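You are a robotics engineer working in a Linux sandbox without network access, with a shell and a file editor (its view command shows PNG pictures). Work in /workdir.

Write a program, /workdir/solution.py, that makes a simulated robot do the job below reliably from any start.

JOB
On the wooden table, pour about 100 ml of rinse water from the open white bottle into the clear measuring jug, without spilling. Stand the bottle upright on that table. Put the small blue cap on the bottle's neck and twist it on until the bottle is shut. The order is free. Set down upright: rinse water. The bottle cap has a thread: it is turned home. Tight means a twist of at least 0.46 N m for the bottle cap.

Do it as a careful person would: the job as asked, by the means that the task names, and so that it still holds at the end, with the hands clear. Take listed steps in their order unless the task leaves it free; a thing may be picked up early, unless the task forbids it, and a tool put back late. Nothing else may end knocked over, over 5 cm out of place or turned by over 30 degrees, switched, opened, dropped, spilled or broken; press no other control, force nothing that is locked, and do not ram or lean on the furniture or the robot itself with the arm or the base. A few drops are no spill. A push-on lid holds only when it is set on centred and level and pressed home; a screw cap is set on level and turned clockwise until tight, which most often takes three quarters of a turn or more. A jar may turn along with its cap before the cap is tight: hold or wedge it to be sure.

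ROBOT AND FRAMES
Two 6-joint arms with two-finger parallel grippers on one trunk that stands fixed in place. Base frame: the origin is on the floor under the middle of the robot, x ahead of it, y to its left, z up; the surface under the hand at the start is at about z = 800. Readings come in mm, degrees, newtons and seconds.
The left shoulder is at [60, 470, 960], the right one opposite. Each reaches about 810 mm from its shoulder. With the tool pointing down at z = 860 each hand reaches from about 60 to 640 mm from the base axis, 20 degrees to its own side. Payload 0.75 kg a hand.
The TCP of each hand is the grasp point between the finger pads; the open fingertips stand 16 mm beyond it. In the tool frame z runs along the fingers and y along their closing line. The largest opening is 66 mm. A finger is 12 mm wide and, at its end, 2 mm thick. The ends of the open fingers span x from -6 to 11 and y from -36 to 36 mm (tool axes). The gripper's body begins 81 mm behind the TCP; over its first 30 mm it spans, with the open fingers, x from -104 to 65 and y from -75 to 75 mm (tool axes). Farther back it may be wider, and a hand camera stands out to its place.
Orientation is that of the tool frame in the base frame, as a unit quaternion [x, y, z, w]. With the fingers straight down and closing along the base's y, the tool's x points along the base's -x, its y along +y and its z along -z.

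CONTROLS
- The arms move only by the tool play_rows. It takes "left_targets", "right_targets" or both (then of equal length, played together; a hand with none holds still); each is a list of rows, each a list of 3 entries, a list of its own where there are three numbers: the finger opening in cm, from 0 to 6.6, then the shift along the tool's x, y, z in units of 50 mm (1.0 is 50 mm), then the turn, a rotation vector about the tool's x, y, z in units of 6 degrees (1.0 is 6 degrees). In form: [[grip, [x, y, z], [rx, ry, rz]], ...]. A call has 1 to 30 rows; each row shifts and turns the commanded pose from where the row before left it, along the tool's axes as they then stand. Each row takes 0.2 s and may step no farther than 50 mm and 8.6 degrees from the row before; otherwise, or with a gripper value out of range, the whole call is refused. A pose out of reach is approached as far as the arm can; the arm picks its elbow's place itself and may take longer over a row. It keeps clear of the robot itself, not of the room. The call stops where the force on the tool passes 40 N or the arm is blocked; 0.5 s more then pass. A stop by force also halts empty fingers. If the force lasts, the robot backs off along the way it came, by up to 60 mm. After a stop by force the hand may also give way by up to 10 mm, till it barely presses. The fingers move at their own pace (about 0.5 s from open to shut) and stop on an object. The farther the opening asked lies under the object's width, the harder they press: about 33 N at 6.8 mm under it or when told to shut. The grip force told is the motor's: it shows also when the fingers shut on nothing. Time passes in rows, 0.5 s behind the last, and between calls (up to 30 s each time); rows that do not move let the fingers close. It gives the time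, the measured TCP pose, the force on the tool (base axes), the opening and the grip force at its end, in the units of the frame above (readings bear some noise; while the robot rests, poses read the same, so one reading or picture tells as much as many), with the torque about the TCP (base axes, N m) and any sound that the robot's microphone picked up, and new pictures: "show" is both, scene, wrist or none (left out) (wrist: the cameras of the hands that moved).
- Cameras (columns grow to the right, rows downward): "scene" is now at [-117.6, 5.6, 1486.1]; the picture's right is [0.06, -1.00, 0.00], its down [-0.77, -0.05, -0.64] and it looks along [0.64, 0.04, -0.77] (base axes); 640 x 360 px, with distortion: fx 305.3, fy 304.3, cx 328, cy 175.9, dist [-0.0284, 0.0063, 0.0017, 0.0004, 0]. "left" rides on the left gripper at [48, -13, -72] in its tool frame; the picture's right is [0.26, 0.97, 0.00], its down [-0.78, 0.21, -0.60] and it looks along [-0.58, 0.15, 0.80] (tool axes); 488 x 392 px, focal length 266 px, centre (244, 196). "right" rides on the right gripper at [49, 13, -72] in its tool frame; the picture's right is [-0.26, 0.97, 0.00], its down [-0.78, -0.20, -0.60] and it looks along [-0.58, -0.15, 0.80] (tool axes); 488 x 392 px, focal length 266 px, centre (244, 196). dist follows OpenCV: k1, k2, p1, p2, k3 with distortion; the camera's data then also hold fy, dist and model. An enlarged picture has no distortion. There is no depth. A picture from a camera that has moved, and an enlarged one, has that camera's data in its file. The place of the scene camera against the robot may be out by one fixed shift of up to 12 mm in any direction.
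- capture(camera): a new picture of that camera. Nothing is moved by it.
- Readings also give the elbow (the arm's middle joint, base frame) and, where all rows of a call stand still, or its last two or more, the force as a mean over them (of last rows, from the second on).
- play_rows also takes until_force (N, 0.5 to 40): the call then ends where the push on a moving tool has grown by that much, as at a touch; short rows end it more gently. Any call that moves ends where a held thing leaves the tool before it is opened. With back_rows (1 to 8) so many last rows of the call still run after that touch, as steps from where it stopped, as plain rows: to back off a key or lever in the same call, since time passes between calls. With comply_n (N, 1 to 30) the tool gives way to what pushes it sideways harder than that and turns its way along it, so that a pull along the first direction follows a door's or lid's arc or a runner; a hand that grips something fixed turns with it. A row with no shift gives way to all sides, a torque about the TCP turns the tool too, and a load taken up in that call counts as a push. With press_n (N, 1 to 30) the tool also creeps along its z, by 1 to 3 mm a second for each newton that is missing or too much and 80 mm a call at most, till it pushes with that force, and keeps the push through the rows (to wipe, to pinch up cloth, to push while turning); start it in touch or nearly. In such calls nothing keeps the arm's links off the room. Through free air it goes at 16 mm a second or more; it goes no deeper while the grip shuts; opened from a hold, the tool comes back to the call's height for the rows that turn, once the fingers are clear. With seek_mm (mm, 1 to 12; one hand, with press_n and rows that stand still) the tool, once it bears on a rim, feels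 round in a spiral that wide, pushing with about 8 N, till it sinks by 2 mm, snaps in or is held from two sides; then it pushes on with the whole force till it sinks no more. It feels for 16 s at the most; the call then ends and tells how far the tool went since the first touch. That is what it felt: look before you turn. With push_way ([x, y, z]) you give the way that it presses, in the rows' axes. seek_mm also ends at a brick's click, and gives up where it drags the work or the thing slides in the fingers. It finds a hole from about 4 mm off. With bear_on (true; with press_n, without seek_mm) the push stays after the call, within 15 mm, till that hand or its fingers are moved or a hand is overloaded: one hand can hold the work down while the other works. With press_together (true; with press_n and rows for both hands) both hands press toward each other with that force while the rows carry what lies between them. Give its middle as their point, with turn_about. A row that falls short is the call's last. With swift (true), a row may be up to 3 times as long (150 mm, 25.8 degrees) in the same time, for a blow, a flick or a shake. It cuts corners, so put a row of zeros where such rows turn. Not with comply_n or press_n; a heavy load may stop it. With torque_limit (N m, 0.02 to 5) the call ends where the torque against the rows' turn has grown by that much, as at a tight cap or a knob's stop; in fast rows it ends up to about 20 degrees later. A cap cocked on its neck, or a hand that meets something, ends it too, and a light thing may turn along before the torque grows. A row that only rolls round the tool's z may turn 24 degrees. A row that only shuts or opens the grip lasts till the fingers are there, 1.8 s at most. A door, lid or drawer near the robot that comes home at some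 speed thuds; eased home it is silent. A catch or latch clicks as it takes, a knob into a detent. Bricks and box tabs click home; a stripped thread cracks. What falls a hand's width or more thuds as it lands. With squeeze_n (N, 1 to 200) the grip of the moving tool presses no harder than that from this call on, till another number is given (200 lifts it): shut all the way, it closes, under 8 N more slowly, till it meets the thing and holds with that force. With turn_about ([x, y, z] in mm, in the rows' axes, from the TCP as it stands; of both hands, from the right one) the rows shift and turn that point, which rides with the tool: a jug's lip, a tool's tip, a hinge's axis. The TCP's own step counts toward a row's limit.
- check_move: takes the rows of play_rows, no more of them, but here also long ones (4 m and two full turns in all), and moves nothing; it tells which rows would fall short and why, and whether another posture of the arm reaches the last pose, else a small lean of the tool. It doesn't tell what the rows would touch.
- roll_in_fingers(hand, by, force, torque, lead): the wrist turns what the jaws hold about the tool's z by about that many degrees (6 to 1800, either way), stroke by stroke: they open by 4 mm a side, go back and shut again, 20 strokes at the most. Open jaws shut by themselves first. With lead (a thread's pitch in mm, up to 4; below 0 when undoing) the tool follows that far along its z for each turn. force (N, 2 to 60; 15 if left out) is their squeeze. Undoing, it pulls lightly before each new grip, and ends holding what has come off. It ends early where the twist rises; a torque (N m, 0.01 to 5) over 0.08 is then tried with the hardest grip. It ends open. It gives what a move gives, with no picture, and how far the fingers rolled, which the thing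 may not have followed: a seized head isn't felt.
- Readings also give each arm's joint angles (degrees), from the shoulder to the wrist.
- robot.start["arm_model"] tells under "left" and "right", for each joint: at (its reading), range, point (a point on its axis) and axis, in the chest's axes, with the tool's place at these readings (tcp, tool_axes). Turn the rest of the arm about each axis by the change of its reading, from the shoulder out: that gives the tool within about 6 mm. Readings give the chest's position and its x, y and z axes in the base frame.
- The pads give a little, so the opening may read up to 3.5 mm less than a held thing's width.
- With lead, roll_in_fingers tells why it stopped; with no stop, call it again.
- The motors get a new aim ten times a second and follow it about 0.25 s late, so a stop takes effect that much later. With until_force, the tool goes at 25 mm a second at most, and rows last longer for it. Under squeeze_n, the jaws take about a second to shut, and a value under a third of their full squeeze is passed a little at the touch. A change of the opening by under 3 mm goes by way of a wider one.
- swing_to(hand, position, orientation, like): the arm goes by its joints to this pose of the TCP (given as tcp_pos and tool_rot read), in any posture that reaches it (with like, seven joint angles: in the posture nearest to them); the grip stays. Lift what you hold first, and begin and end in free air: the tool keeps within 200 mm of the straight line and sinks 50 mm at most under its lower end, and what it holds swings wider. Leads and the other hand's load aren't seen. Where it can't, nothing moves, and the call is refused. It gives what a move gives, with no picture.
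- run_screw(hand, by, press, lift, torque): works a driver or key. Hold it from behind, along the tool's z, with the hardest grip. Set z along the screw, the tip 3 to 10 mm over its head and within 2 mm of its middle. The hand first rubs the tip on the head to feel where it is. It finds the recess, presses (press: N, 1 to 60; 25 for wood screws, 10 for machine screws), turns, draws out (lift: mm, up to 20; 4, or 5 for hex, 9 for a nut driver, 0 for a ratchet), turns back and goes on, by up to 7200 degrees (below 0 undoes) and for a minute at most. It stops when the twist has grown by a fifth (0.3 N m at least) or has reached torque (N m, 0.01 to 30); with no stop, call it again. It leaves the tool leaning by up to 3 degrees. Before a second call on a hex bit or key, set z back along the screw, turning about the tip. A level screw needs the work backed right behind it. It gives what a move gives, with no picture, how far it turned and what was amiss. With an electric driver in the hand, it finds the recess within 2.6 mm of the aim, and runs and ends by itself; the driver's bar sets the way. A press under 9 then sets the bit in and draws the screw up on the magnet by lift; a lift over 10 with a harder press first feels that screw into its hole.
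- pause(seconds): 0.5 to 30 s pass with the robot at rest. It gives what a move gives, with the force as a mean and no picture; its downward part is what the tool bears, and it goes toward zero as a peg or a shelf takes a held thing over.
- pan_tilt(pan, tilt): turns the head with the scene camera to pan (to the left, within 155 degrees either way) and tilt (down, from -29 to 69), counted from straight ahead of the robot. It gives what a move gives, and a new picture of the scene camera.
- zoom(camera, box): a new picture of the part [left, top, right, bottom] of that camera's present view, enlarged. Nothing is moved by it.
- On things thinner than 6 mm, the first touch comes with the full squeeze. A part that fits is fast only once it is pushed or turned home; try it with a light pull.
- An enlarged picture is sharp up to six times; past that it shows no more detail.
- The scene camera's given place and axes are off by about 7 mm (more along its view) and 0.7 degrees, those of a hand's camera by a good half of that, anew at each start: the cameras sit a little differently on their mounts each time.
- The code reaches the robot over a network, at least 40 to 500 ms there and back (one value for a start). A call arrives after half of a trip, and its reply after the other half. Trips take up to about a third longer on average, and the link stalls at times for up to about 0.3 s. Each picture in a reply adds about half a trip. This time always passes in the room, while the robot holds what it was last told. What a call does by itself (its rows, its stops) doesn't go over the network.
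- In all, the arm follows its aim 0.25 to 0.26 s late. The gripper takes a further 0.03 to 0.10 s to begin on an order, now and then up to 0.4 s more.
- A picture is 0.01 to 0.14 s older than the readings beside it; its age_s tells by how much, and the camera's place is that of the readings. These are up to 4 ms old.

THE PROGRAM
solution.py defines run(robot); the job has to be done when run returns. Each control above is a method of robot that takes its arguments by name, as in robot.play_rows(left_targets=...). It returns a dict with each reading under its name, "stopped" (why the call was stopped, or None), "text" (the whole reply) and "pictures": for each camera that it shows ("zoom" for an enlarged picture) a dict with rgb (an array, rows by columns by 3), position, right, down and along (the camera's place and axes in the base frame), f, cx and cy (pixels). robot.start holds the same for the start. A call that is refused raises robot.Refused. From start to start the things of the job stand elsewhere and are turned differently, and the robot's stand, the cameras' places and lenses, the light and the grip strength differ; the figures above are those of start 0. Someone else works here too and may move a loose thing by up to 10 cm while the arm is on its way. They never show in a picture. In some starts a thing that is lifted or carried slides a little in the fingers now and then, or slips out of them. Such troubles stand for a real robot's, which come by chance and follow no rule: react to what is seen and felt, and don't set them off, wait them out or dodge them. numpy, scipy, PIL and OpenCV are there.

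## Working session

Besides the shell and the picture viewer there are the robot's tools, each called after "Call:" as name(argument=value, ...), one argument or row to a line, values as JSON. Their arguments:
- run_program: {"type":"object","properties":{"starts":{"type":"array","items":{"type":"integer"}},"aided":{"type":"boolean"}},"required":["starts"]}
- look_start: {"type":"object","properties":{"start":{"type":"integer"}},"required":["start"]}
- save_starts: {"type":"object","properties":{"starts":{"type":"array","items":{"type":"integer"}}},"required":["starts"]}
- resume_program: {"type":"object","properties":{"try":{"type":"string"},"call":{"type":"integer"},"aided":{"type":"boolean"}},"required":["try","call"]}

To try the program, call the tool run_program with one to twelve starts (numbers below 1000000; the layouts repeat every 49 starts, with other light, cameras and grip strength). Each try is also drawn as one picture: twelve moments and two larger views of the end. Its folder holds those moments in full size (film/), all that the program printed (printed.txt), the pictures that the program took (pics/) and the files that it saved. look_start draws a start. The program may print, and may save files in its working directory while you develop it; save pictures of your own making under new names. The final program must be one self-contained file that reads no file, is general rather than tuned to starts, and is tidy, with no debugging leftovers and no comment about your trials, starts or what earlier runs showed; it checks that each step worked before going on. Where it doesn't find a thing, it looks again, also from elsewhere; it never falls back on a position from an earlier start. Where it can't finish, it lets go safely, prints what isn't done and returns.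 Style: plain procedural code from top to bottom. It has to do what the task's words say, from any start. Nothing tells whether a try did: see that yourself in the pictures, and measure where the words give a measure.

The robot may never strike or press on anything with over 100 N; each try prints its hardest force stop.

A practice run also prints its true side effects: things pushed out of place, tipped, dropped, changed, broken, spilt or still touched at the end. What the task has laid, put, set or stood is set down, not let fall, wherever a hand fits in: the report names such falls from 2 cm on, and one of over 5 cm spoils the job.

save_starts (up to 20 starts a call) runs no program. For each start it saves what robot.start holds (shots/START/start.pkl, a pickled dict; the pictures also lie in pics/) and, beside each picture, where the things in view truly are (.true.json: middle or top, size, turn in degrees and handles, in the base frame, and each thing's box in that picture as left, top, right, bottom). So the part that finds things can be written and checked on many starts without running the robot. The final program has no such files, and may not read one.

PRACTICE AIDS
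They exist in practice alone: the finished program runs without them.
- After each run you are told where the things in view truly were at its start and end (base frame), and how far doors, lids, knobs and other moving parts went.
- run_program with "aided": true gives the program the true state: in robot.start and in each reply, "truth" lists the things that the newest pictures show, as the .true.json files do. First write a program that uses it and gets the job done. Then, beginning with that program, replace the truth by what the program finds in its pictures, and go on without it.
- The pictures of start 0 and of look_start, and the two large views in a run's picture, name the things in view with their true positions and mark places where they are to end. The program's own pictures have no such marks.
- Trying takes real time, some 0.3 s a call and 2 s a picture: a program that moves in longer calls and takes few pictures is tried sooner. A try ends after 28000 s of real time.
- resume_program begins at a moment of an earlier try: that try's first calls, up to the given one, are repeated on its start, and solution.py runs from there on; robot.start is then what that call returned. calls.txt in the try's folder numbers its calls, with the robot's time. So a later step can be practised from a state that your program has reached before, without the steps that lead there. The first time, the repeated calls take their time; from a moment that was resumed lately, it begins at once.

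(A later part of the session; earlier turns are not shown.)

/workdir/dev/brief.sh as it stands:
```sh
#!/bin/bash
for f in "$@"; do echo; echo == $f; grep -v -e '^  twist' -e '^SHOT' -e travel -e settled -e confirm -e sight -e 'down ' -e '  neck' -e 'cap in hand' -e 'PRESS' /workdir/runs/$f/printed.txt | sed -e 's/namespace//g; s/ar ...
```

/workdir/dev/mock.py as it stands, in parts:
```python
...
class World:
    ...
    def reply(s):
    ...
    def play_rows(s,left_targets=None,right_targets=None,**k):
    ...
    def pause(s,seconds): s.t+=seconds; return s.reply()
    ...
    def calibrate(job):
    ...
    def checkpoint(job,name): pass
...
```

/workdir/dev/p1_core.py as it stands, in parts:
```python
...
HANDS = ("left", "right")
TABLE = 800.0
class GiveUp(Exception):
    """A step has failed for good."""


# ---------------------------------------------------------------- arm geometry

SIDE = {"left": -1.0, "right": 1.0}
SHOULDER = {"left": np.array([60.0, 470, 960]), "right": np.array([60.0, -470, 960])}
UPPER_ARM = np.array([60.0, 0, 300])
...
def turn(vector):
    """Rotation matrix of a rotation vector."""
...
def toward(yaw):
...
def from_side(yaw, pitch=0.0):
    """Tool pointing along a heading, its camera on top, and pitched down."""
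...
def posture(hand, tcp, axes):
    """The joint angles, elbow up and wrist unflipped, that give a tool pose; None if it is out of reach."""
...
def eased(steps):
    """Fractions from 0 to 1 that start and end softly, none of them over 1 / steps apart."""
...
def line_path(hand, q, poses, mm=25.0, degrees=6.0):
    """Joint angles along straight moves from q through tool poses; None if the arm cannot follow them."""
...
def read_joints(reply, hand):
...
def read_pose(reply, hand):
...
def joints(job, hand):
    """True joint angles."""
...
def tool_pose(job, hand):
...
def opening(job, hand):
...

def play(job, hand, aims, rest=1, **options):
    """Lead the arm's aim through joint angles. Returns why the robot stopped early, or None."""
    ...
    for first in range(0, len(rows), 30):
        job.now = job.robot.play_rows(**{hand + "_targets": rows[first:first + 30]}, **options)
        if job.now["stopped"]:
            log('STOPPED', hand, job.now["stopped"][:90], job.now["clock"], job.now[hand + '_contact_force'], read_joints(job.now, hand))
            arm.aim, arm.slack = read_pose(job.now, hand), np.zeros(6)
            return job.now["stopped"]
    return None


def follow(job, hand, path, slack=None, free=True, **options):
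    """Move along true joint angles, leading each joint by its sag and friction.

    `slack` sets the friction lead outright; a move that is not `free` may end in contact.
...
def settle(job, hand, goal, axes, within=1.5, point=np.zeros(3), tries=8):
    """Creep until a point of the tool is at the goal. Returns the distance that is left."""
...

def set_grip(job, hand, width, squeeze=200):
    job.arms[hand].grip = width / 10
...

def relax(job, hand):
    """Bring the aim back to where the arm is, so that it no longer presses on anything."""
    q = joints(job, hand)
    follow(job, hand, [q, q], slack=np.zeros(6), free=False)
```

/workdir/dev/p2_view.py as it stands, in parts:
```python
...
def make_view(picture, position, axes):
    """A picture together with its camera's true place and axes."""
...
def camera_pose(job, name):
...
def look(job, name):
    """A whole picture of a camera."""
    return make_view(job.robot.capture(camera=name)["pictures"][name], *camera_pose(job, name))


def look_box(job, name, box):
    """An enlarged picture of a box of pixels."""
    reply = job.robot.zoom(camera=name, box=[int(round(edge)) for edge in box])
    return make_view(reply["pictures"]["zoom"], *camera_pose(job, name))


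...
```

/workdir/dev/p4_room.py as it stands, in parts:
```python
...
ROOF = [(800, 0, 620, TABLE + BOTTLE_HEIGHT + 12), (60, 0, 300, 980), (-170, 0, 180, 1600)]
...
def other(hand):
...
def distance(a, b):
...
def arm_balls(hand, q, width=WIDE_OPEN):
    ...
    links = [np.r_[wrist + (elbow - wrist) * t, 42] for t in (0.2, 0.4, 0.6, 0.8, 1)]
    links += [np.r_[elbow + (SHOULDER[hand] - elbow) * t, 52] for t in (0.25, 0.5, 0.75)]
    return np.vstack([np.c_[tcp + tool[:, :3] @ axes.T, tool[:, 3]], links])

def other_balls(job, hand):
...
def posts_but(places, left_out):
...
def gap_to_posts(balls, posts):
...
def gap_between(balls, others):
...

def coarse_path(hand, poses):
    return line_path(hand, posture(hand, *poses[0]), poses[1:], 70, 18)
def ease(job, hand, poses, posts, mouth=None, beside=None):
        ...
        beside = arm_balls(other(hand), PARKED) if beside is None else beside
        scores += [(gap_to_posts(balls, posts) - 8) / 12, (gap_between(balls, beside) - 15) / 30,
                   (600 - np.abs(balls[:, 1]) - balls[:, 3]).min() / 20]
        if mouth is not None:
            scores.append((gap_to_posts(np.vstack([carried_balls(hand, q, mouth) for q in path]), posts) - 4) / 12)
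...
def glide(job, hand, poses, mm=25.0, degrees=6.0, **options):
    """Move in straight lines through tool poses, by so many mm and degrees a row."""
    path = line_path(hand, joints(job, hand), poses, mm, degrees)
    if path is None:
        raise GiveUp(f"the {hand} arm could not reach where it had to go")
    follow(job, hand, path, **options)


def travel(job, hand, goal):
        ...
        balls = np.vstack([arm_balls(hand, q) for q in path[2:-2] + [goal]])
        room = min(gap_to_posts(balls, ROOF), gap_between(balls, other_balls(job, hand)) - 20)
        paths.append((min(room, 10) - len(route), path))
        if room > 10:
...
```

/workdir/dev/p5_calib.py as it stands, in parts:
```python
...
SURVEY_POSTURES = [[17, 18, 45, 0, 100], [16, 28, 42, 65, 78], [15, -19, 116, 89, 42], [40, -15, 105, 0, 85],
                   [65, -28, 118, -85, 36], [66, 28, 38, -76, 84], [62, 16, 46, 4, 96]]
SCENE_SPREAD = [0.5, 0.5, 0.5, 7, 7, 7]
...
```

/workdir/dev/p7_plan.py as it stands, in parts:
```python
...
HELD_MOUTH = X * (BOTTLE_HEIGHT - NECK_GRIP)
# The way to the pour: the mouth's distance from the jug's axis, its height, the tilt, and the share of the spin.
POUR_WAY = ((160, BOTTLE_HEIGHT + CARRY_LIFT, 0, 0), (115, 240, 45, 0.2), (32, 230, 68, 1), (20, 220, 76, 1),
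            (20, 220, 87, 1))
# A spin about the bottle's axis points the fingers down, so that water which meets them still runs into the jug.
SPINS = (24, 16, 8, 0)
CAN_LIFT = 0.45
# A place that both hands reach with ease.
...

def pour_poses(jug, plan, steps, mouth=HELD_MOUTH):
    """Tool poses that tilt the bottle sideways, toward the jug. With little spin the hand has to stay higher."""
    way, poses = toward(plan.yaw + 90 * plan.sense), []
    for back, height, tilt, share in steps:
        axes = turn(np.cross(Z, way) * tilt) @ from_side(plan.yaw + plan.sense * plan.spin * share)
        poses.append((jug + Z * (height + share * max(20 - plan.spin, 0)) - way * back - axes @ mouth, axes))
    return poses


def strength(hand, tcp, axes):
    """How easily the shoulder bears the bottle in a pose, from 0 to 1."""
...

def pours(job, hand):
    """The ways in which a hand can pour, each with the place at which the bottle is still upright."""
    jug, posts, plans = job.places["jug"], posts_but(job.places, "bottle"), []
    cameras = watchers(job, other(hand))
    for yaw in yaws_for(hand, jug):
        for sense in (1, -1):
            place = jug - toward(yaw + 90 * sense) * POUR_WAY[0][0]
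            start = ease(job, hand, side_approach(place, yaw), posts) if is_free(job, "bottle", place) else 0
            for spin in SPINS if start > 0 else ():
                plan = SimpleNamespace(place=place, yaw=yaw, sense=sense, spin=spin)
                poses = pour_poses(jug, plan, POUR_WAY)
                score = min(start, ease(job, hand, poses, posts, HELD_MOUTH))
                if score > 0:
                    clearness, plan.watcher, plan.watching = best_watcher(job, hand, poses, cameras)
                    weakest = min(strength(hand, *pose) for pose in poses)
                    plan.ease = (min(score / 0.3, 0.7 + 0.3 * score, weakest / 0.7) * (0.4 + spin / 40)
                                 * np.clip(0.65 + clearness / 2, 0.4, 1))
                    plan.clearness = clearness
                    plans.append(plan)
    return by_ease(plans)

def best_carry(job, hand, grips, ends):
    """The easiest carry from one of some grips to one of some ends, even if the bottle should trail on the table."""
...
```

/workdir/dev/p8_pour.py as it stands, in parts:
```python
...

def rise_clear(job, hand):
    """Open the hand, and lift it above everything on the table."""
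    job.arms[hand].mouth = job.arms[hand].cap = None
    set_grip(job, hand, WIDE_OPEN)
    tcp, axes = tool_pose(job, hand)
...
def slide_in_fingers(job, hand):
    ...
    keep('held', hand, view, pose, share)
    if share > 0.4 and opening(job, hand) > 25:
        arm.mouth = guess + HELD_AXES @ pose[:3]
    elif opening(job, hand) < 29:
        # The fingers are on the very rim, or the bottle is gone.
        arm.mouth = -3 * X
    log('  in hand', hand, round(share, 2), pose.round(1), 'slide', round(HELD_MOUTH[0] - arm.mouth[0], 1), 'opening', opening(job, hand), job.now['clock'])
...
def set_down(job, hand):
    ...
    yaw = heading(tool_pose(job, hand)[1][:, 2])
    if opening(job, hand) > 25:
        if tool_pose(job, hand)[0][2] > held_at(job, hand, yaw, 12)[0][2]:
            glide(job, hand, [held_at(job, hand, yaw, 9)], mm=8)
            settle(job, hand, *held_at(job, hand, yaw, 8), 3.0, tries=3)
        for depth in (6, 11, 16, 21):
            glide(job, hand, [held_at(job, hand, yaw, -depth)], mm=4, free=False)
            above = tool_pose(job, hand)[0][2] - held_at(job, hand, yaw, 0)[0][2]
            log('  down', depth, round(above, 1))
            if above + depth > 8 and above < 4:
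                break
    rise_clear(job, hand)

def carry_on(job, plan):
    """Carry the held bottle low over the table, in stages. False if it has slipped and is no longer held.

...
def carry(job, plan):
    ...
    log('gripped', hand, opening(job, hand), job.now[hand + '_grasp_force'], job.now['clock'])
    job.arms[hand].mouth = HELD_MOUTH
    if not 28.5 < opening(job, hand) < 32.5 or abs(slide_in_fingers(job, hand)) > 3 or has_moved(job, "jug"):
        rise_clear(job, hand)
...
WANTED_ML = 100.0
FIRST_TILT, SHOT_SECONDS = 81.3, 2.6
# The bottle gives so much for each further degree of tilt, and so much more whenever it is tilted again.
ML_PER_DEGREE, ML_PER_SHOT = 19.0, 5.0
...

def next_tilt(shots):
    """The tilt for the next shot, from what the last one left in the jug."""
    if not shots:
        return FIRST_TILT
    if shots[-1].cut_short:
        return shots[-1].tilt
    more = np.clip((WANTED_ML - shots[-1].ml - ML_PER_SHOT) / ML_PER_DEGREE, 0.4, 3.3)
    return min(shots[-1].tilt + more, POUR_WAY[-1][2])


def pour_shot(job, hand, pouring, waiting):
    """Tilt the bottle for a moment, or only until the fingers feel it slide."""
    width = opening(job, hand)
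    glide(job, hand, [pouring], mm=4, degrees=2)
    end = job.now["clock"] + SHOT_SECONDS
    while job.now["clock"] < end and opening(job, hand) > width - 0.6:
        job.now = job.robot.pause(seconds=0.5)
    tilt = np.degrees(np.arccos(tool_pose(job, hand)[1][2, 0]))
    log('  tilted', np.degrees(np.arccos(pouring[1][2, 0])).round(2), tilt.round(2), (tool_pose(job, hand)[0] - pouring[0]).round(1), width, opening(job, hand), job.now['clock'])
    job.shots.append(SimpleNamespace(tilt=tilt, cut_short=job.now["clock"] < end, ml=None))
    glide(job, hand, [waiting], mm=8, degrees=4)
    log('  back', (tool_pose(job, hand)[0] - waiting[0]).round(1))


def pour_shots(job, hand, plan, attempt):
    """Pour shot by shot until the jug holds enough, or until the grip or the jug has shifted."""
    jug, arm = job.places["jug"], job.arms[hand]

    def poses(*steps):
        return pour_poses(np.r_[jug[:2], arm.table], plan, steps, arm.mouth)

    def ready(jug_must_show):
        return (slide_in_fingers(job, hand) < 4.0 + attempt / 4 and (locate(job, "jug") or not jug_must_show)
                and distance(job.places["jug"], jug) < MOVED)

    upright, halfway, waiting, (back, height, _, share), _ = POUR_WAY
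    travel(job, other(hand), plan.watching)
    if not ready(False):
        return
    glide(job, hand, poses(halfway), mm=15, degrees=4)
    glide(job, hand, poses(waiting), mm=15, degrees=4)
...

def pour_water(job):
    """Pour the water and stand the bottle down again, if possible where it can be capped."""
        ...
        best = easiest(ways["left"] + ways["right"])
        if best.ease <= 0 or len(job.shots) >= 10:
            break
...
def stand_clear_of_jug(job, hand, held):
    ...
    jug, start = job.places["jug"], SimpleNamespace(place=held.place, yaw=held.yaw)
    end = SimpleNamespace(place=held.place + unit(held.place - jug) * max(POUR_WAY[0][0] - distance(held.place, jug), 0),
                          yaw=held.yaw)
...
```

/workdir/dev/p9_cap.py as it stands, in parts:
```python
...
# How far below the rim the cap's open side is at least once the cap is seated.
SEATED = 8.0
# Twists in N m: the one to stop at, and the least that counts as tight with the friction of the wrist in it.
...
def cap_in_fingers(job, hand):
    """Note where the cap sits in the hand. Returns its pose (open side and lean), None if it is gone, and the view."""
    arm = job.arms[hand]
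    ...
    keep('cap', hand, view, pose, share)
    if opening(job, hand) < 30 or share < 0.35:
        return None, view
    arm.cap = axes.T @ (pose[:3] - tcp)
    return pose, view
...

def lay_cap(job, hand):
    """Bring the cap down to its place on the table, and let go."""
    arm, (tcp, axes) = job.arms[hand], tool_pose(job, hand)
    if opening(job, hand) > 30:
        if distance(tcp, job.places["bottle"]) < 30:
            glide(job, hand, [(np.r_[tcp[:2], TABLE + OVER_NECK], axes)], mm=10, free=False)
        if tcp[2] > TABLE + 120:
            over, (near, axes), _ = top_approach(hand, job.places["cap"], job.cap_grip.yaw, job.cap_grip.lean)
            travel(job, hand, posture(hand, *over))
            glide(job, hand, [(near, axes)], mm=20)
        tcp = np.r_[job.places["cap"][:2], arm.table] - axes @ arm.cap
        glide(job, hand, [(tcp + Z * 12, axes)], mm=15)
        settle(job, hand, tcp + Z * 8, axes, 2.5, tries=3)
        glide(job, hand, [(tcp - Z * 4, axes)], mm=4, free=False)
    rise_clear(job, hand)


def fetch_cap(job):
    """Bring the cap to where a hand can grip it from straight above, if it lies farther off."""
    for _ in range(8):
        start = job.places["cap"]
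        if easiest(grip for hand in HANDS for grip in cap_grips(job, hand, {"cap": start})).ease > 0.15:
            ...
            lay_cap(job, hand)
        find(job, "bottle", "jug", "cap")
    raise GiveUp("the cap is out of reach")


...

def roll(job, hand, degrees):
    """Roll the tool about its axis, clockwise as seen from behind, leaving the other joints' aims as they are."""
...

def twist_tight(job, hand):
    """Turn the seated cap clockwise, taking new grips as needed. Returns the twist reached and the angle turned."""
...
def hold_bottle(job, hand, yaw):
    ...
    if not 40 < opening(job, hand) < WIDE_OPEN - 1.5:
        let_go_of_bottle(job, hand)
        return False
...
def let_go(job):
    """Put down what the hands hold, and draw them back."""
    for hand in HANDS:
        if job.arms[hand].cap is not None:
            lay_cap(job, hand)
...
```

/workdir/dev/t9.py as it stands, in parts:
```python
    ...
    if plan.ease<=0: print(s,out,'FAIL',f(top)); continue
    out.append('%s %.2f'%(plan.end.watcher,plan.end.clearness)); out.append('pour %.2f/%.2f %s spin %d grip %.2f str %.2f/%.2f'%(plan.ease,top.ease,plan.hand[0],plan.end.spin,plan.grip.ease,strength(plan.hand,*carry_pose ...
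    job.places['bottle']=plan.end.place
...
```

View /workdir/dev/m.png

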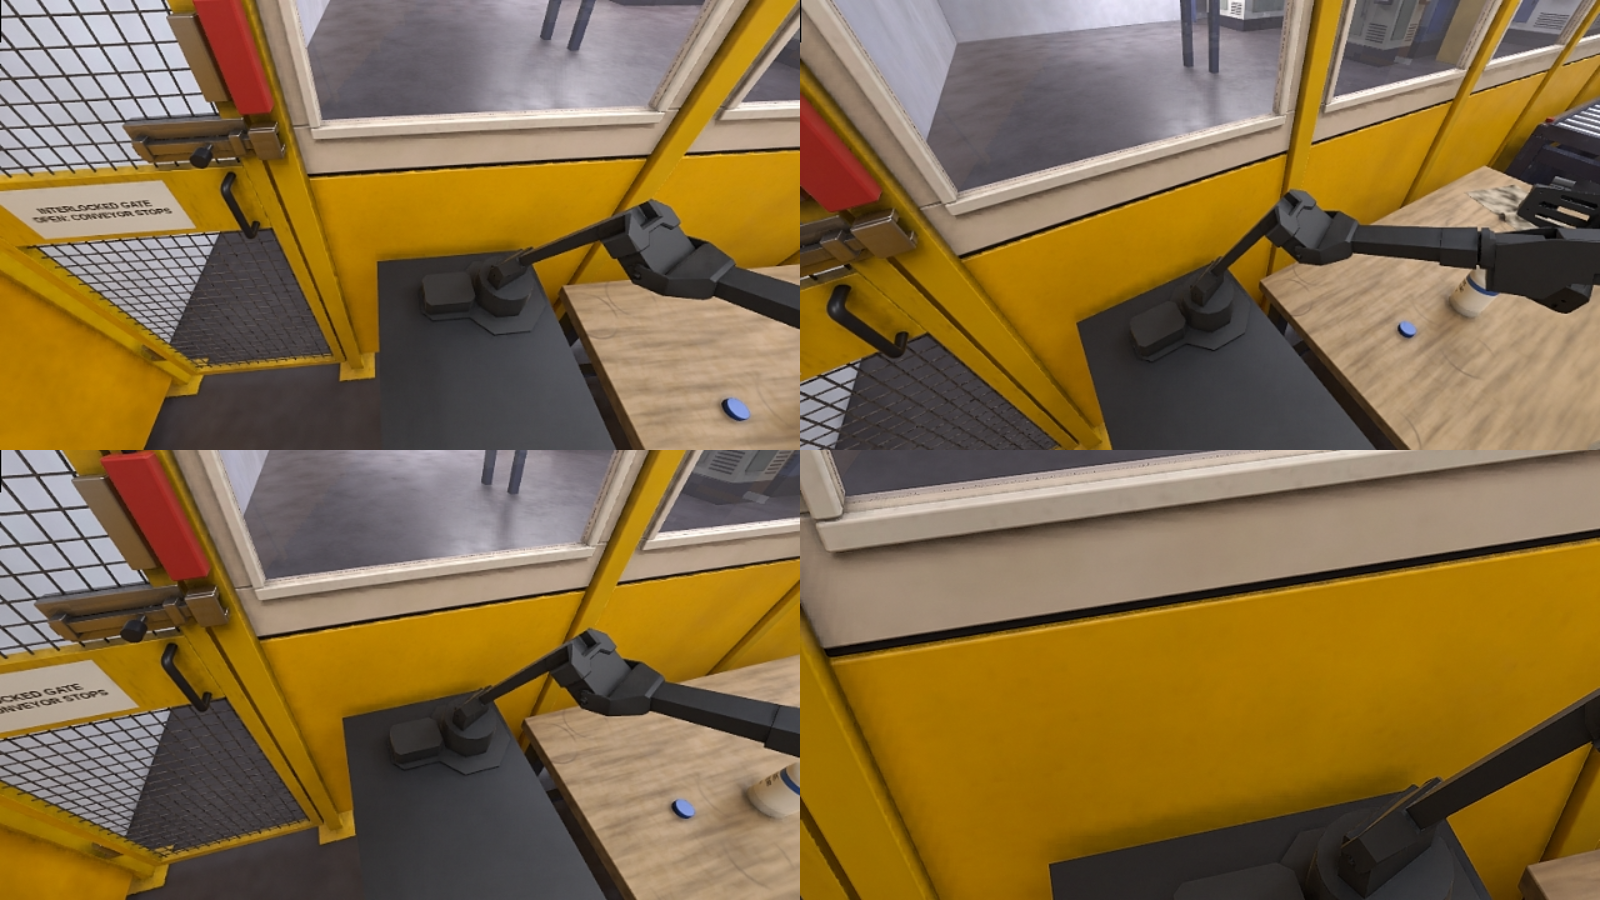

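```bash
cd /workdir/dev; mkdir -p old/c7; cp p[1-9]_*.py old/c7/
python3 - <<'E'
def sub(f,old,new,n=1):
    s=open(f).read(); assert s.count(old)>=1,(f,old); 
    assert n==0 or s.count(old)==n,(f,old,s.count(old))
    open(f,'w').write(s.replace(old,new))
# ---- core
sub('p1_core.py','''    """A step has failed for good."""
''','''    """A step has failed for good."""


class Dropped(Exception):
    """What a hand held has slipped out of it."""
''')
sub('p1_core.py','''        job.now = job.robot.play_rows(**{hand + "_targets": rows[first:first + 30]}, **options)
        if job.now["stopped"]:
            log('STOPPED', hand, job.now["stopped"][:90], job.now["clock"], job.now[hand + '_contact_force'], read_joints(job.now, hand))
            arm.aim, arm.slack = read_pose(job.now, hand), np.zeros(6)
            return job.now["stopped"]
    return None
''','''        job.now = job.robot.play_rows(**{hand + "_targets": rows[first:first + 30]}, **options)
        if job.now["stopped"]:
            log('STOPPED', hand, job.now["stopped"][:90], job.now["clock"], job.now[hand + '_contact_force'], read_joints(job.now, hand))
            arm.aim, arm.slack = read_pose(job.now, hand), np.zeros(6)
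        if (arm.mouth is not None or arm.cap is not None) and opening(job, hand) < 24:
            arm.mouth = arm.cap = None
            raise Dropped
        if job.now["stopped"]:
            return job.now["stopped"]
    return None
''')
sub('p1_core.py','''def set_grip(''','''def roll(job, hand, degrees, pace=8.0):
    """Roll the tool about its axis, clockwise as seen from behind, leaving the other joints' aims as they are."""
    aim = posture(hand, *job.arms[hand].aim)
    steps = eased(max(abs(degrees) / pace, 1))
    play(job, hand, [aim + np.r_[np.zeros(5), SIDE[hand] * degrees * step] for step in steps], rest=2)


def set_grip(''')
s=open('p9_cap.py').read(); a=s.index('def roll('); b=s.index('def twist_tight('); open('p9_cap.py','w').write(s[:a]+s[b:])
# ---- room
sub('p4_room.py','''    links += [np.r_[elbow + (SHOULDER[hand] - elbow) * t, 52] for t in (0.25, 0.5, 0.75)]
''','''    upper_arm = turn(Z * SIDE[hand] * q[0]) @ turn(Y * q[1])[:, 2] * UPPER_ARM[2]
    links += [np.r_[SHOULDER[hand] + upper_arm * t, 40] for t in (0.25, 0.5, 0.75, 1)]
''')
sub('p4_room.py','''def coarse_path(''','''def gap_to_sides(balls):
    """There may be walls close beside the robot, so the arms stay within its width."""
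    return (600 - np.abs(balls[:, 1]) - balls[:, 3]).min()


def coarse_path(''')
sub('p4_room.py','''        scores += [(gap_to_posts(balls, posts) - 8) / 12, (gap_between(balls, beside) - 15) / 30,
                   (600 - np.abs(balls[:, 1]) - balls[:, 3]).min() / 20]
''','''        scores += [(gap_to_posts(balls, posts) - 8) / 12, (gap_between(balls, beside) - 15) / 30,
                   gap_to_sides(balls) / 20]
''')
sub('p4_room.py','''        room = min(gap_to_posts(balls, ROOF), gap_between(balls, other_balls(job, hand)) - 20)
''','''        room = min(gap_to_posts(balls, ROOF), gap_between(balls, other_balls(job, hand)) - 20, gap_to_sides(balls) + 10)
''')
sub('p4_room.py','''    """Move in straight lines through tool poses, by so many mm and degrees a row."""
    path = line_path(hand, joints(job, hand), poses, mm, degrees)
    if path is None:
        raise GiveUp(f"the {hand} arm could not reach where it had to go")
    follow(job, hand, path, **options)
''','''    """Move in straight lines through tool poses, by so many mm and degrees a row. Returns whether it was stopped."""
    path = line_path(hand, joints(job, hand), poses, mm, degrees)
    if path is None:
        raise GiveUp(f"the {hand} arm could not reach where it had to go")
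    return follow(job, hand, path, **options) is not None
''')
sub('p5_calib.py','[65, -28, 118, -85, 36]','[65, -11, 108, -85, 36]')
# ---- plan
sub('p7_plan.py','''# The way to the pour: the mouth's distance from the jug's axis, its height, the tilt, and the share of the spin.
POUR_WAY = ((160, BOTTLE_HEIGHT + CARRY_LIFT, 0, 0), (115, 240, 45, 0.2), (32, 230, 68, 1), (20, 220, 76, 1),
            (20, 220, 87, 1))
# A spin about the bottle's axis points the fingers down, so that water which meets them still runs into the jug.
SPINS = (24, 16, 8, 0)
''','''# The mouth's distance from the jug's axis, its height and the bottle's tilt, on the way to the pour.
POUR_WAY = UPRIGHT, HALFWAY, WAITING, STEEPEST = ((160, BOTTLE_HEIGHT + CARRY_LIFT, 0), (115, 246, 45), (22, 242, 72),
                                                  (20, 238, 88))
''')
s=open('p7_plan.py').read(); a=s.index('def pour_poses('); b=s.index('def strength(')
s=s[:a]+'''def pour_poses(jug, plan, steps, mouth=HELD_MOUTH):
    """Tool poses that tilt the bottle toward the jug. The fingers stay level, or it would pivot between them."""
    way, poses = toward(plan.yaw + 90 * plan.sense), []
    for back, height, tilt in steps:
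        axes = turn(np.cross(Z, way) * tilt) @ from_side(plan.yaw)
        poses.append((jug + Z * height - way * back - axes @ mouth, axes))
    return poses


'''+s[b:]
a=s.index('def pours('); b=s.index('def best_carry(')
s=s[:a]+'''def pours(job, hand):
    """The ways in which a hand can pour, each with the place at which the bottle is still upright."""
    jug, posts, plans = job.places["jug"], posts_but(job.places, "bottle"), []
    cameras = watchers(job, other(hand))
    for yaw in yaws_for(hand, jug):
        for sense in (1, -1):
            plan = SimpleNamespace(place=jug - toward(yaw + 90 * sense) * UPRIGHT[0], yaw=yaw, sense=sense)
            poses = pour_poses(jug, plan, POUR_WAY)
            score = min(ease(job, hand, side_approach(plan.place, yaw), posts), ease(job, hand, poses, posts, HELD_MOUTH))
            if score > 0 and is_free(job, "bottle", plan.place):
                clearness, plan.watcher, plan.watching = best_watcher(job, hand, poses, cameras)
                weakest = min(strength(hand, *pose) for pose in poses)
                plan.ease = min(score / 0.3, 0.7 + 0.3 * score, weakest / 0.7) * np.clip(0.6 + clearness / 2, 0.3, 1)
                log('    way', hand, round(yaw), sense, round(score, 2), 'clear', round(clearness, 2), plan.watcher, 'weakest', round(weakest, 2))
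                plans.append(plan)
    return by_ease(plans)


'''+s[b:]
open('p7_plan.py','w').write(s)
sub('p9_cap.py','SEATED = 8.0','SEATED = 6.0')
E
sed -i "s/out.append('%s %.2f'%(plan.end.watcher,plan.end.clearness)); //; s/ spin %d / /; s/plan.end.spin,//" t9.py; python3 t9.py 0 1 2 34 3
```

```text
    way right -15 1 0.46 clear 1 left weakest 0.24
    way right -5 1 0.76 clear 1 left weakest 0.23
    way right 5 1 0.28 clear 1 scene weakest 0.14
    way right 25 1 0.08 clear 1 scene weakest -0.45
    way right 25 -1 0.08 clear 0.11 scene weakest -0.45
    way right 45 -1 0.28 clear 0.22 left weakest 0.14
    way right 55 -1 0.76 clear 0.97 left weakest 0.23
    way right 65 -1 0.46 clear 1 left weakest 0.24
0 pour 0.34/0.35 r grip 1.00 str 0.82/0.24 | stand 0.82 340,80 | cap 0.84 l reach ['1', '0'] cpu 13
    way right 13 -1 0.55 clear 0.13 scene weakest -0.37
    way right 43 -1 0.23 clear 0.21 left weakest 0.74
    way right 53 -1 0.83 clear 0.99 left weakest 0.82
    way right 63 -1 0.94 clear 1 left weakest 0.84
    way right 73 -1 0.51 clear 1 left weakest 0.79
    way right 83 -1 0.03 clear 1 left weakest 0.68
1 pour 0.69/0.98 r grip 0.58 str -0.36/0.84 | stand 0.82 340,80 | cap 0.84 l reach ['1', '0'] cpu 11
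    way left -70 -1 0.3 clear 1 right weakest -0.67
    way left -60 -1 0.02 clear 1 right weakest -0.17
    way left -40 -1 0.31 clear 1 right weakest 0.43
    way left -30 -1 0.8 clear 1 right weakest 0.51
    way left -20 -1 0.71 clear 1 right weakest 0.53
    way left -10 -1 0.24 clear 1 right weakest 0.48
    way right -7 -1 0.7 clear -0.14 left weakest 0.64
    way right 3 -1 0.96 clear -0.74 left weakest 1.0
    way right 13 -1 0.96 clear 0.46 left weakest 1.0
    way right 63 1 0.96 clear 1 left weakest 1.0
    way right 73 1 0.96 clear 1 left weakest 1.0
    way right 83 1 0.96 clear 1 left weakest 1.0
    way right 93 1 0.7 clear 1 left weakest 0.64
2 pour 0.82/0.99 r grip 1.00 str 1.00/1.00 | stand 0.79 380,120 | cap 0.93 l reach ['1', '0'] cpu 4
    way left -78 1 0.2 clear 1 right weakest 0.44
    way left -68 1 0.68 clear 1 right weakest 0.49
    way left -58 1 0.79 clear 1 right weakest 0.47
    way left -48 1 0.32 clear 0.41 right weakest 0.38
    way left -38 -1 0.26 clear 1 right weakest -0.72
    way left -28 1 0.03 clear 0.08 scene weakest -0.21
    way left -28 -1 0.03 clear 1 right weakest -0.21
    way left -18 1 0.26 clear -0.27 scene weakest -0.72
    way left -8 -1 0.32 clear 1 right weakest 0.38
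    way left 2 -1 0.79 clear 1 right weakest 0.47
    way left 12 -1 0.68 clear 1 right weakest 0.49
    way left 22 -1 0.2 clear 1 right weakest 0.44
34 pour 0.69/0.69 l grip 1.00 str 1.00/0.49 | stand 0.81 420,160 | cap 0.82 l reach ['1', '0'] cpu 7
    way right -31 -1 0.71 clear -0.29 left weakest 0.88
    way right -21 -1 0.96 clear 0.27 left weakest 1.0
    way right -11 -1 0.96 clear 0.08 left weakest 1.0
    way right -1 -1 0.96 clear -0.97 left weakest 1.0
    way right 9 -1 0.96 clear -0.39 left weakest 1.0
    way right 19 -1 0.96 clear -0.71 left weakest 1.0
    way right 29 -1 0.08 clear 0.28 left weakest 1.0
    way right 69 1 0.69 clear 1 left weakest 1.0
    way right 79 1 0.96 clear 1 left weakest 1.0
    way right 89 1 0.71 clear 1 left weakest 0.88
3 pour 0.70/0.99 r grip 1.00 str 1.00/1.00 | stand 0.80 340,80 | cap 0.84 l reach ['1', '0'] cpu 9
```

```bash
cd /workdir/dev; python3 - <<'E'
def sub(f,old,new,n=1):
    s=open(f).read(); assert s.count(old)>=1,(f,old); 
    assert n==0 or s.count(old)==n,(f,old,s.count(old))
    open(f,'w').write(s.replace(old,new))
def between(f,a,b,new):
    s=open(f).read(); i=s.index(a); j=s.index(b,i) if b else len(s); open(f,'w').write(s[:i]+new+s[j:])
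sub('p1_core.py','''        if (arm.mouth is not None or arm.cap is not None) and opening(job, hand) < 24:
            arm.mouth = arm.cap = None
            raise Dropped
''','''        check_hold(job, hand)
''')
sub('p1_core.py','''def play(job''','''def check_hold(job, hand):
    arm = job.arms[hand]
    if (arm.mouth is not None or arm.cap is not None) and opening(job, hand) < 24:
        arm.mouth = arm.cap = None
        raise Dropped


def play(job''')
sub('p2_view.py','''    return make_view(job.robot.capture(camera=name)["pictures"][name], *camera_pose(job, name))
''','''    job.now = job.robot.capture(camera=name)
    return make_view(job.now["pictures"][name], *camera_pose(job, name))
''')
sub('p2_view.py','''    reply = job.robot.zoom(camera=name, box=[int(round(edge)) for edge in box])
    return make_view(reply["pictures"]["zoom"], *camera_pose(job, name))
''','''    job.now = job.robot.zoom(camera=name, box=[int(round(edge)) for edge in box])
    return make_view(job.now["pictures"]["zoom"], *camera_pose(job, name))
''')
sub('p8_pour.py','''    if share > 0.4 and opening(job, hand) > 25:
        arm.mouth = guess + HELD_AXES @ pose[:3]
    elif opening(job, hand) < 29:
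        # The fingers are on the very rim, or the bottle is gone.
''','''    check_hold(job, hand)
    if share > 0.4:
        arm.mouth = guess + HELD_AXES @ pose[:3]
    elif opening(job, hand) < 29:
        # The fingers are on the very rim.
''')
between('p8_pour.py','    if opening(job, hand) > 25:\n        if tool_pose','    rise_clear(job, hand)\n\n\ndef carry_on','''    if tool_pose(job, hand)[0][2] > held_at(job, hand, yaw, 12)[0][2]:
        glide(job, hand, [held_at(job, hand, yaw, 9)], mm=8)
        settle(job, hand, *held_at(job, hand, yaw, 8), 3.0, tries=3)
    for depth in (6, 11, 16, 21):
        glide(job, hand, [held_at(job, hand, yaw, -depth)], mm=4, free=False)
        above = tool_pose(job, hand)[0][2] - held_at(job, hand, yaw, 0)[0][2]
        log('  down', depth, round(above, 1))
        if above + depth > 8 and above < 4:
            break
''')
sub('p8_pour.py','False if it has slipped and is no longer held.','False if it has slid and was set down again.')
sub('p8_pour.py','''    job.arms[hand].mouth = HELD_MOUTH
    if not 28.5''','''    job.arms[hand].mouth = HELD_MOUTH
    if not 28.5''')
between('p8_pour.py','def next_tilt(','def pour_water(','''def next_tilt(shots):
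    """The tilt for the next shot, from what the last ones left in the jug."""
    if not shots:
        return FIRST_TILT
    last = shots[-1]
    if last.cut_short:
        return last.tilt
    was_dry = len(shots) > 1 and last.ml < shots[-2].ml + 3
    more = (WANTED_ML - last.ml + (ML_PER_SHOT if was_dry else -ML_PER_SHOT)) / ML_PER_DEGREE
    return min(last.tilt + np.clip(more, 0.25, 3.3), STEEPEST[2])


def tilt_of(job, hand):
    return np.degrees(np.arccos(tool_pose(job, hand)[1][2, 0]))


def pour_shot(job, hand, sense, tilt):
    """Roll the bottle to a tilt for a moment, or only until the fingers feel it slide."""
    width = opening(job, hand)
    roll(job, hand, sense * (tilt_of(job, hand) - tilt), 2.0)
    end = job.now["clock"] + SHOT_SECONDS
    while job.now["clock"] < end and opening(job, hand) > width - 0.6:
        log('    at', round(tilt_of(job, hand), 2), opening(job, hand), job.now['clock'])
        if tilt_of(job, hand) < tilt - 0.15:
            roll(job, hand, sense * (tilt_of(job, hand) - tilt))
        else:
            job.now = job.robot.pause(seconds=0.5)
    log('  tilted', round(tilt, 2), round(tilt_of(job, hand), 2), (tool_pose(job, hand)[0] - job.places['jug']).round(1), width, opening(job, hand), job.now['clock'])
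    job.shots.append(SimpleNamespace(tilt=tilt_of(job, hand), cut_short=job.now["clock"] < end, ml=None))
    roll(job, hand, sense * (tilt_of(job, hand) - WAITING[2]), 4.0)


def swing_bottle(job, hand, poses):
    """Move the held bottle through poses. The strain of a stretched arm may read as a push: it then goes on slowly."""
    for pose in poses:
        if all(glide(job, hand, [pose], mm=mm, degrees=4) for mm in (11, 6, 6)):
            raise GiveUp(f"the {hand} arm was blocked")
        log('  swung', (tool_pose(job, hand)[0] - pose[0]).round(1), job.now[hand + '_contact_force'])


def pour_shots(job, hand, plan, attempt):
    """Pour shot by shot until the jug holds enough, or until the grip or the jug has shifted."""
    jug, arm = job.places["jug"], job.arms[hand]

    def ready(jug_must_show):
        return (slide_in_fingers(job, hand) < 4.0 + attempt / 4 and (locate(job, "jug") or not jug_must_show)
                and distance(job.places["jug"], jug) < MOVED)

    travel(job, other(hand), plan.watching)
    if not ready(False):
        return
    halfway, waiting = pour_poses(np.r_[jug[:2], arm.table], plan, [HALFWAY, WAITING], arm.mouth)
    swing_bottle(job, hand, [halfway, waiting])
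    settle(job, hand, *waiting, 5.0, tries=3)
    steepest = SAFE_TILT
    while not enough_poured(job) and len(job.shots) < MOST_SHOTS and ready(attempt % 2 == 0):
        pour_shot(job, hand, plan.sense, min(next_tilt(job.shots), steepest))
        steepest = STEEPEST[2]
        if not measure_shot(job, plan.watcher):
            break
    swing_bottle(job, hand, [halfway, held_at(job, hand, plan.yaw, CARRY_LIFT)])


''')
sub('p8_pour.py','''FIRST_TILT, SHOT_SECONDS = 81.3, 2.6
''','''# The bottle sags differently in each grip, so a new grip starts at a tilt at which no grip gives too much.
FIRST_TILT, SAFE_TILT = 81.5, 82.6
SHOT_SECONDS, MOST_SHOTS = 3.0, 16
''')
sub('p8_pour.py','len(job.shots) >= 10','len(job.shots) >= MOST_SHOTS')
sub('p8_pour.py','max(POUR_WAY[0][0] - distance','max(UPRIGHT[0] - distance')
# ---- cap
sub('p9_cap.py','''    if opening(job, hand) < 30 or share < 0.35:
        return None, view
''','''    check_hold(job, hand)
    if share < 0.35:
        return None, view
''')
sub('p9_cap.py','None if it is gone, and the view','None if unclear, and the view')
between('p9_cap.py','    if opening(job, hand) > 30:\n        if distance','    rise_clear(job, hand)\n\n\ndef fetch_cap','''    if distance(tcp, job.places["bottle"]) < 30:
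        glide(job, hand, [(np.r_[tcp[:2], TABLE + OVER_NECK], axes)], mm=10, free=False)
    if tcp[2] > TABLE + 120:
        over, (near, axes), _ = top_approach(hand, job.places["cap"], job.cap_grip.yaw, job.cap_grip.lean)
        travel(job, hand, posture(hand, *over))
        glide(job, hand, [(near, axes)], mm=20)
    tcp = np.r_[job.places["cap"][:2], arm.table] - axes @ arm.cap
    glide(job, hand, [(tcp + Z * 12, axes)], mm=15)
    settle(job, hand, tcp + Z * 8, axes, 2.5, tries=3)
    glide(job, hand, [(tcp - Z * 4, axes)], mm=4, free=False)
''')
sub('p9_cap.py','''    """Bring the cap to where a hand can grip it from straight above, if it lies farther off."""
    for _ in range(8):
''','''    """Find all three things, and bring the cap to where a hand can grip it from straight above if it lies farther off."""
    for _ in range(8):
        find(job, "bottle", "jug", "cap")
''')
sub('p9_cap.py','''            lay_cap(job, hand)
        find(job, "bottle", "jug", "cap")
''','''            lay_cap(job, hand)
''')
sub('p9_cap.py','''        find(job, "bottle", "jug", "cap")
        fetch_cap(job)
        if improve''','''        fetch_cap(job)
        if improve''')
between('p9_cap.py','    for hand in HANDS:\n        if tool_pose(job, hand)[0][2] < TABLE + OVER_NECK',None,'''    for hand in sorted(HANDS, key=lambda hand: -tool_pose(job, hand)[0][2]):
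        if job.arms[hand].grip == 0 or tool_pose(job, hand)[0][2] < TABLE + OVER_NECK:
            release(job, hand)
        park(job, [hand])


def persist(job, step):
    """Do a step, and begin it anew whenever something has slipped out of a hand."""
    for _ in range(12):
        try:
            return step(job)
        except Dropped:
            log('DROPPED', job.now['clock'])
            let_go(job)
    raise GiveUp("things kept slipping out of the hand")


def run(robot):
    job = new_job(robot)
    not_done = "the water is not poured and the bottle is not shut"
    try:
        park(job)
        calibrate(job)
        checkpoint(job, 'calibrated')
        persist(job, fetch_cap)
        persist(job, pour_water)
        checkpoint(job, 'poured')
        not_done = "the bottle is not shut"
        persist(job, shut_bottle)
        print(f"Done: about {job.shots[-1].ml:.0f} ml are poured, the bottle stands upright and its cap is tight.")
    except (GiveUp, robot.Refused) as reason:
        print(f"Not done: {not_done}, because {reason}.")
        try:
            persist(job, let_go)
        except (GiveUp, robot.Refused) as reason:
            print(f"The hands could not be cleared, because {reason}.")
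''')
sub('p9_cap.py','let_go_of_bottle','release',0)
sub('p9_cap.py','''                relax(job, hand)
                rise_clear(job, hand)
''','''                release(job, hand)
''')
sub('p9_cap.py','''def release(job, hand):
''','''def release(job, hand):
    """Stop pressing, open the hand and lift it clear."""
''')
sub('p7_plan.py',"""                log('    way', hand, round(yaw), sense, round(score, 2), 'clear', round(clearness, 2), plan.watcher, 'weakest', round(weakest, 2))
""","""                log('    way', hand, round(yaw), sense, round(score, 2), 'clear', round(clearness, 2), plan.watcher, 'weakest', round(weakest, 2))
""")
E
grep -n "release" p9_cap.py; sed -i 's/-e travel/-e "^    way" -e "^    at" -e travel/; s/ \/back\/{next}/ \/swung\/{printf " SW"; next}/' brief.sh; ./build.sh; python3 - <<'E'
import pickle
d=pickle.load(open('/workdir/shots/0/start.pkl','rb')); print(d.keys())
E
(timeout 400 python3 mock.py 3 0 1 2 3 4 > /tmp/m3.txt 2>&1 &); timeout 400 python3 mock.py 2 0 1 2 3 4 34; sleep 10; cat /tmp/m3.txt; grep -v -e way -e travel -e settled /tmp/mock34.txt | head -30 | cut -c1-150
```

```text
169:        release(job, hand)
174:def release(job, hand):
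204:                release(job, hand)
239:            release(job, holder)
265:            release(job, hand)
1772 ../solution.py
dict_keys(['stopped', 'text', 'clock', 'left_tcp_pos', 'left_tool_rot', 'left_contact_force', 'left_ft_torque', 'left_opening', 'left_grasp_force', 'left_joint angles', 'left_elbow', 'right_tcp_pos', 'right_tool_rot', 'right_contact_force', 'right_ft_torque', 'right_opening', 'right_grasp_force', 'right_joint angles', 'right_elbow', 'chest position', 'chest axes', 'head pan, tilt', 'pictures', 'arm_model'])
0 Done: about 95 ml are poured, the bottle stands upright and  | t 295 calls 138 cpu 20 gap 19 jug grips 2 2 ['slide bottle', 'slide cap', 'slide cap']
1 Done: about 95 ml are poured, the bottle stands upright and  | t 272 calls 127 cpu 18 gap 20 jug grips 2 1 ['slide bottle', 'slide bottle']
2 Done: about 95 ml are poured, the bottle stands upright and  | t 307 calls 142 cpu 15 gap 19 jug grips 2 2 ['slide bottle', 'slide bottle', 'slide cap']
3 Done: about 95 ml are poured, the bottle stands upright and  | t 292 calls 132 cpu 22 gap 19 jug grips 3 1 ['slide bottle', 'slide bottle', 'slide bottle']
4 Done: about 95 ml are poured, the bottle stands upright and  | t 195 calls 97 cpu 15 gap 20 jug grips 1 1 ['slide bottle']
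34 Done: about 95 ml are poured, the bottle stands upright and  | t 614 calls 263 cpu 21 gap 20 jug grips 3 5 ['slide bottle', 'slide bottle', 'slide bottle', 'slide cap', 'slide cap']
0 Done: about 95 ml are poured, the bottle stands upright and  | t 231 calls 110 cpu 18 gap 2 bottle grips 2 1 ['drop bottle']
1 Done: about 95 ml are poured, the bottle stands upright and  | t 236 calls 111 cpu 17 gap 20 jug grips 2 1 ['drop bottle']
2 Done: about 95 ml are poured, the bottle stands upright and  | t 222 calls 108 cpu 11 gap 19 jug grips 2 1 ['drop bottle']
3 Done: about 156 ml are poured, the bottle stands upright and | t 238 calls 108 cpu 16 gap 19 jug grips 2 1 ['drop bottle']
4 Done: about 95 ml are poured, the bottle stands upright and  | t 189 calls 95 cpu 15 gap -16 bottle grips 1 1 ['drop bottle']
pour plan namespace(ease=0.6901895518598995, hand='left', grip=namespace(ease=1.0, place=array([639., 313., 800.]), yaw=14.828646996783764), end=names
gripped left 30.3 0 18.299999999999976
  carried 0 True [-0.1  0.1 -2.3]
  down 6 0.0
  down 11 0.0
pour plan namespace(ease=0.6901945400370306, hand='left', grip=namespace(ease=1.0, place=array([639.21187121, 312.89568699, 800.        ]), yaw=14.824
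gripped left 30.3 0 52.20000000000017
  carried 0 True [-0.1  0.1 -2.3]
  carried 1 True [-0.1  0.3  2.1]
  swung [ 0.2 -0.2 -1.8] [0. 0. 0.]
  swung [-0.2  0.   1.9] [0. 0. 0.]
  swung [ 0.2 -0.3 -1.7] [0. 0. 0.]
  swung [ 0.  -0.1 -0.1] [0. 0. 0.]
  down 6 0.0
  down 11 -0.0
pour plan namespace(ease=0.6915231474737935, hand='left', grip=namespace(ease=1.0, place=array([656.3942128 , 295.31062004, 800.        ]), yaw=13.674
gripped left 30.3 0 114.6000000000009
  carried 0 True [-0.1  0.1 -2.3]
  carried 1 True [ 0.1 -0.   0.3]
  swung [-0.   0.2 -0.3] [0. 0. 0.]
  swung [-0.2  0.   2.2] [0. 0. 0.]
    at 81.5 30.3 132.60000000000085
    at 81.5 30.3 133.10000000000085
    at 81.5 30.3 133.60000000000085
    at 81.5 30.3 134.10000000000085
    at 81.5 30.3 134.60000000000085
    at 81.5 30.3 135.10000000000085
  tilted 81.5 81.5 [ -8.1  37.  239. ] 30.3 30.3 135.60000000000085
    at 82.89 30.3 140.40000000000063
    at 83.33 30.3 141.70000000000059
```

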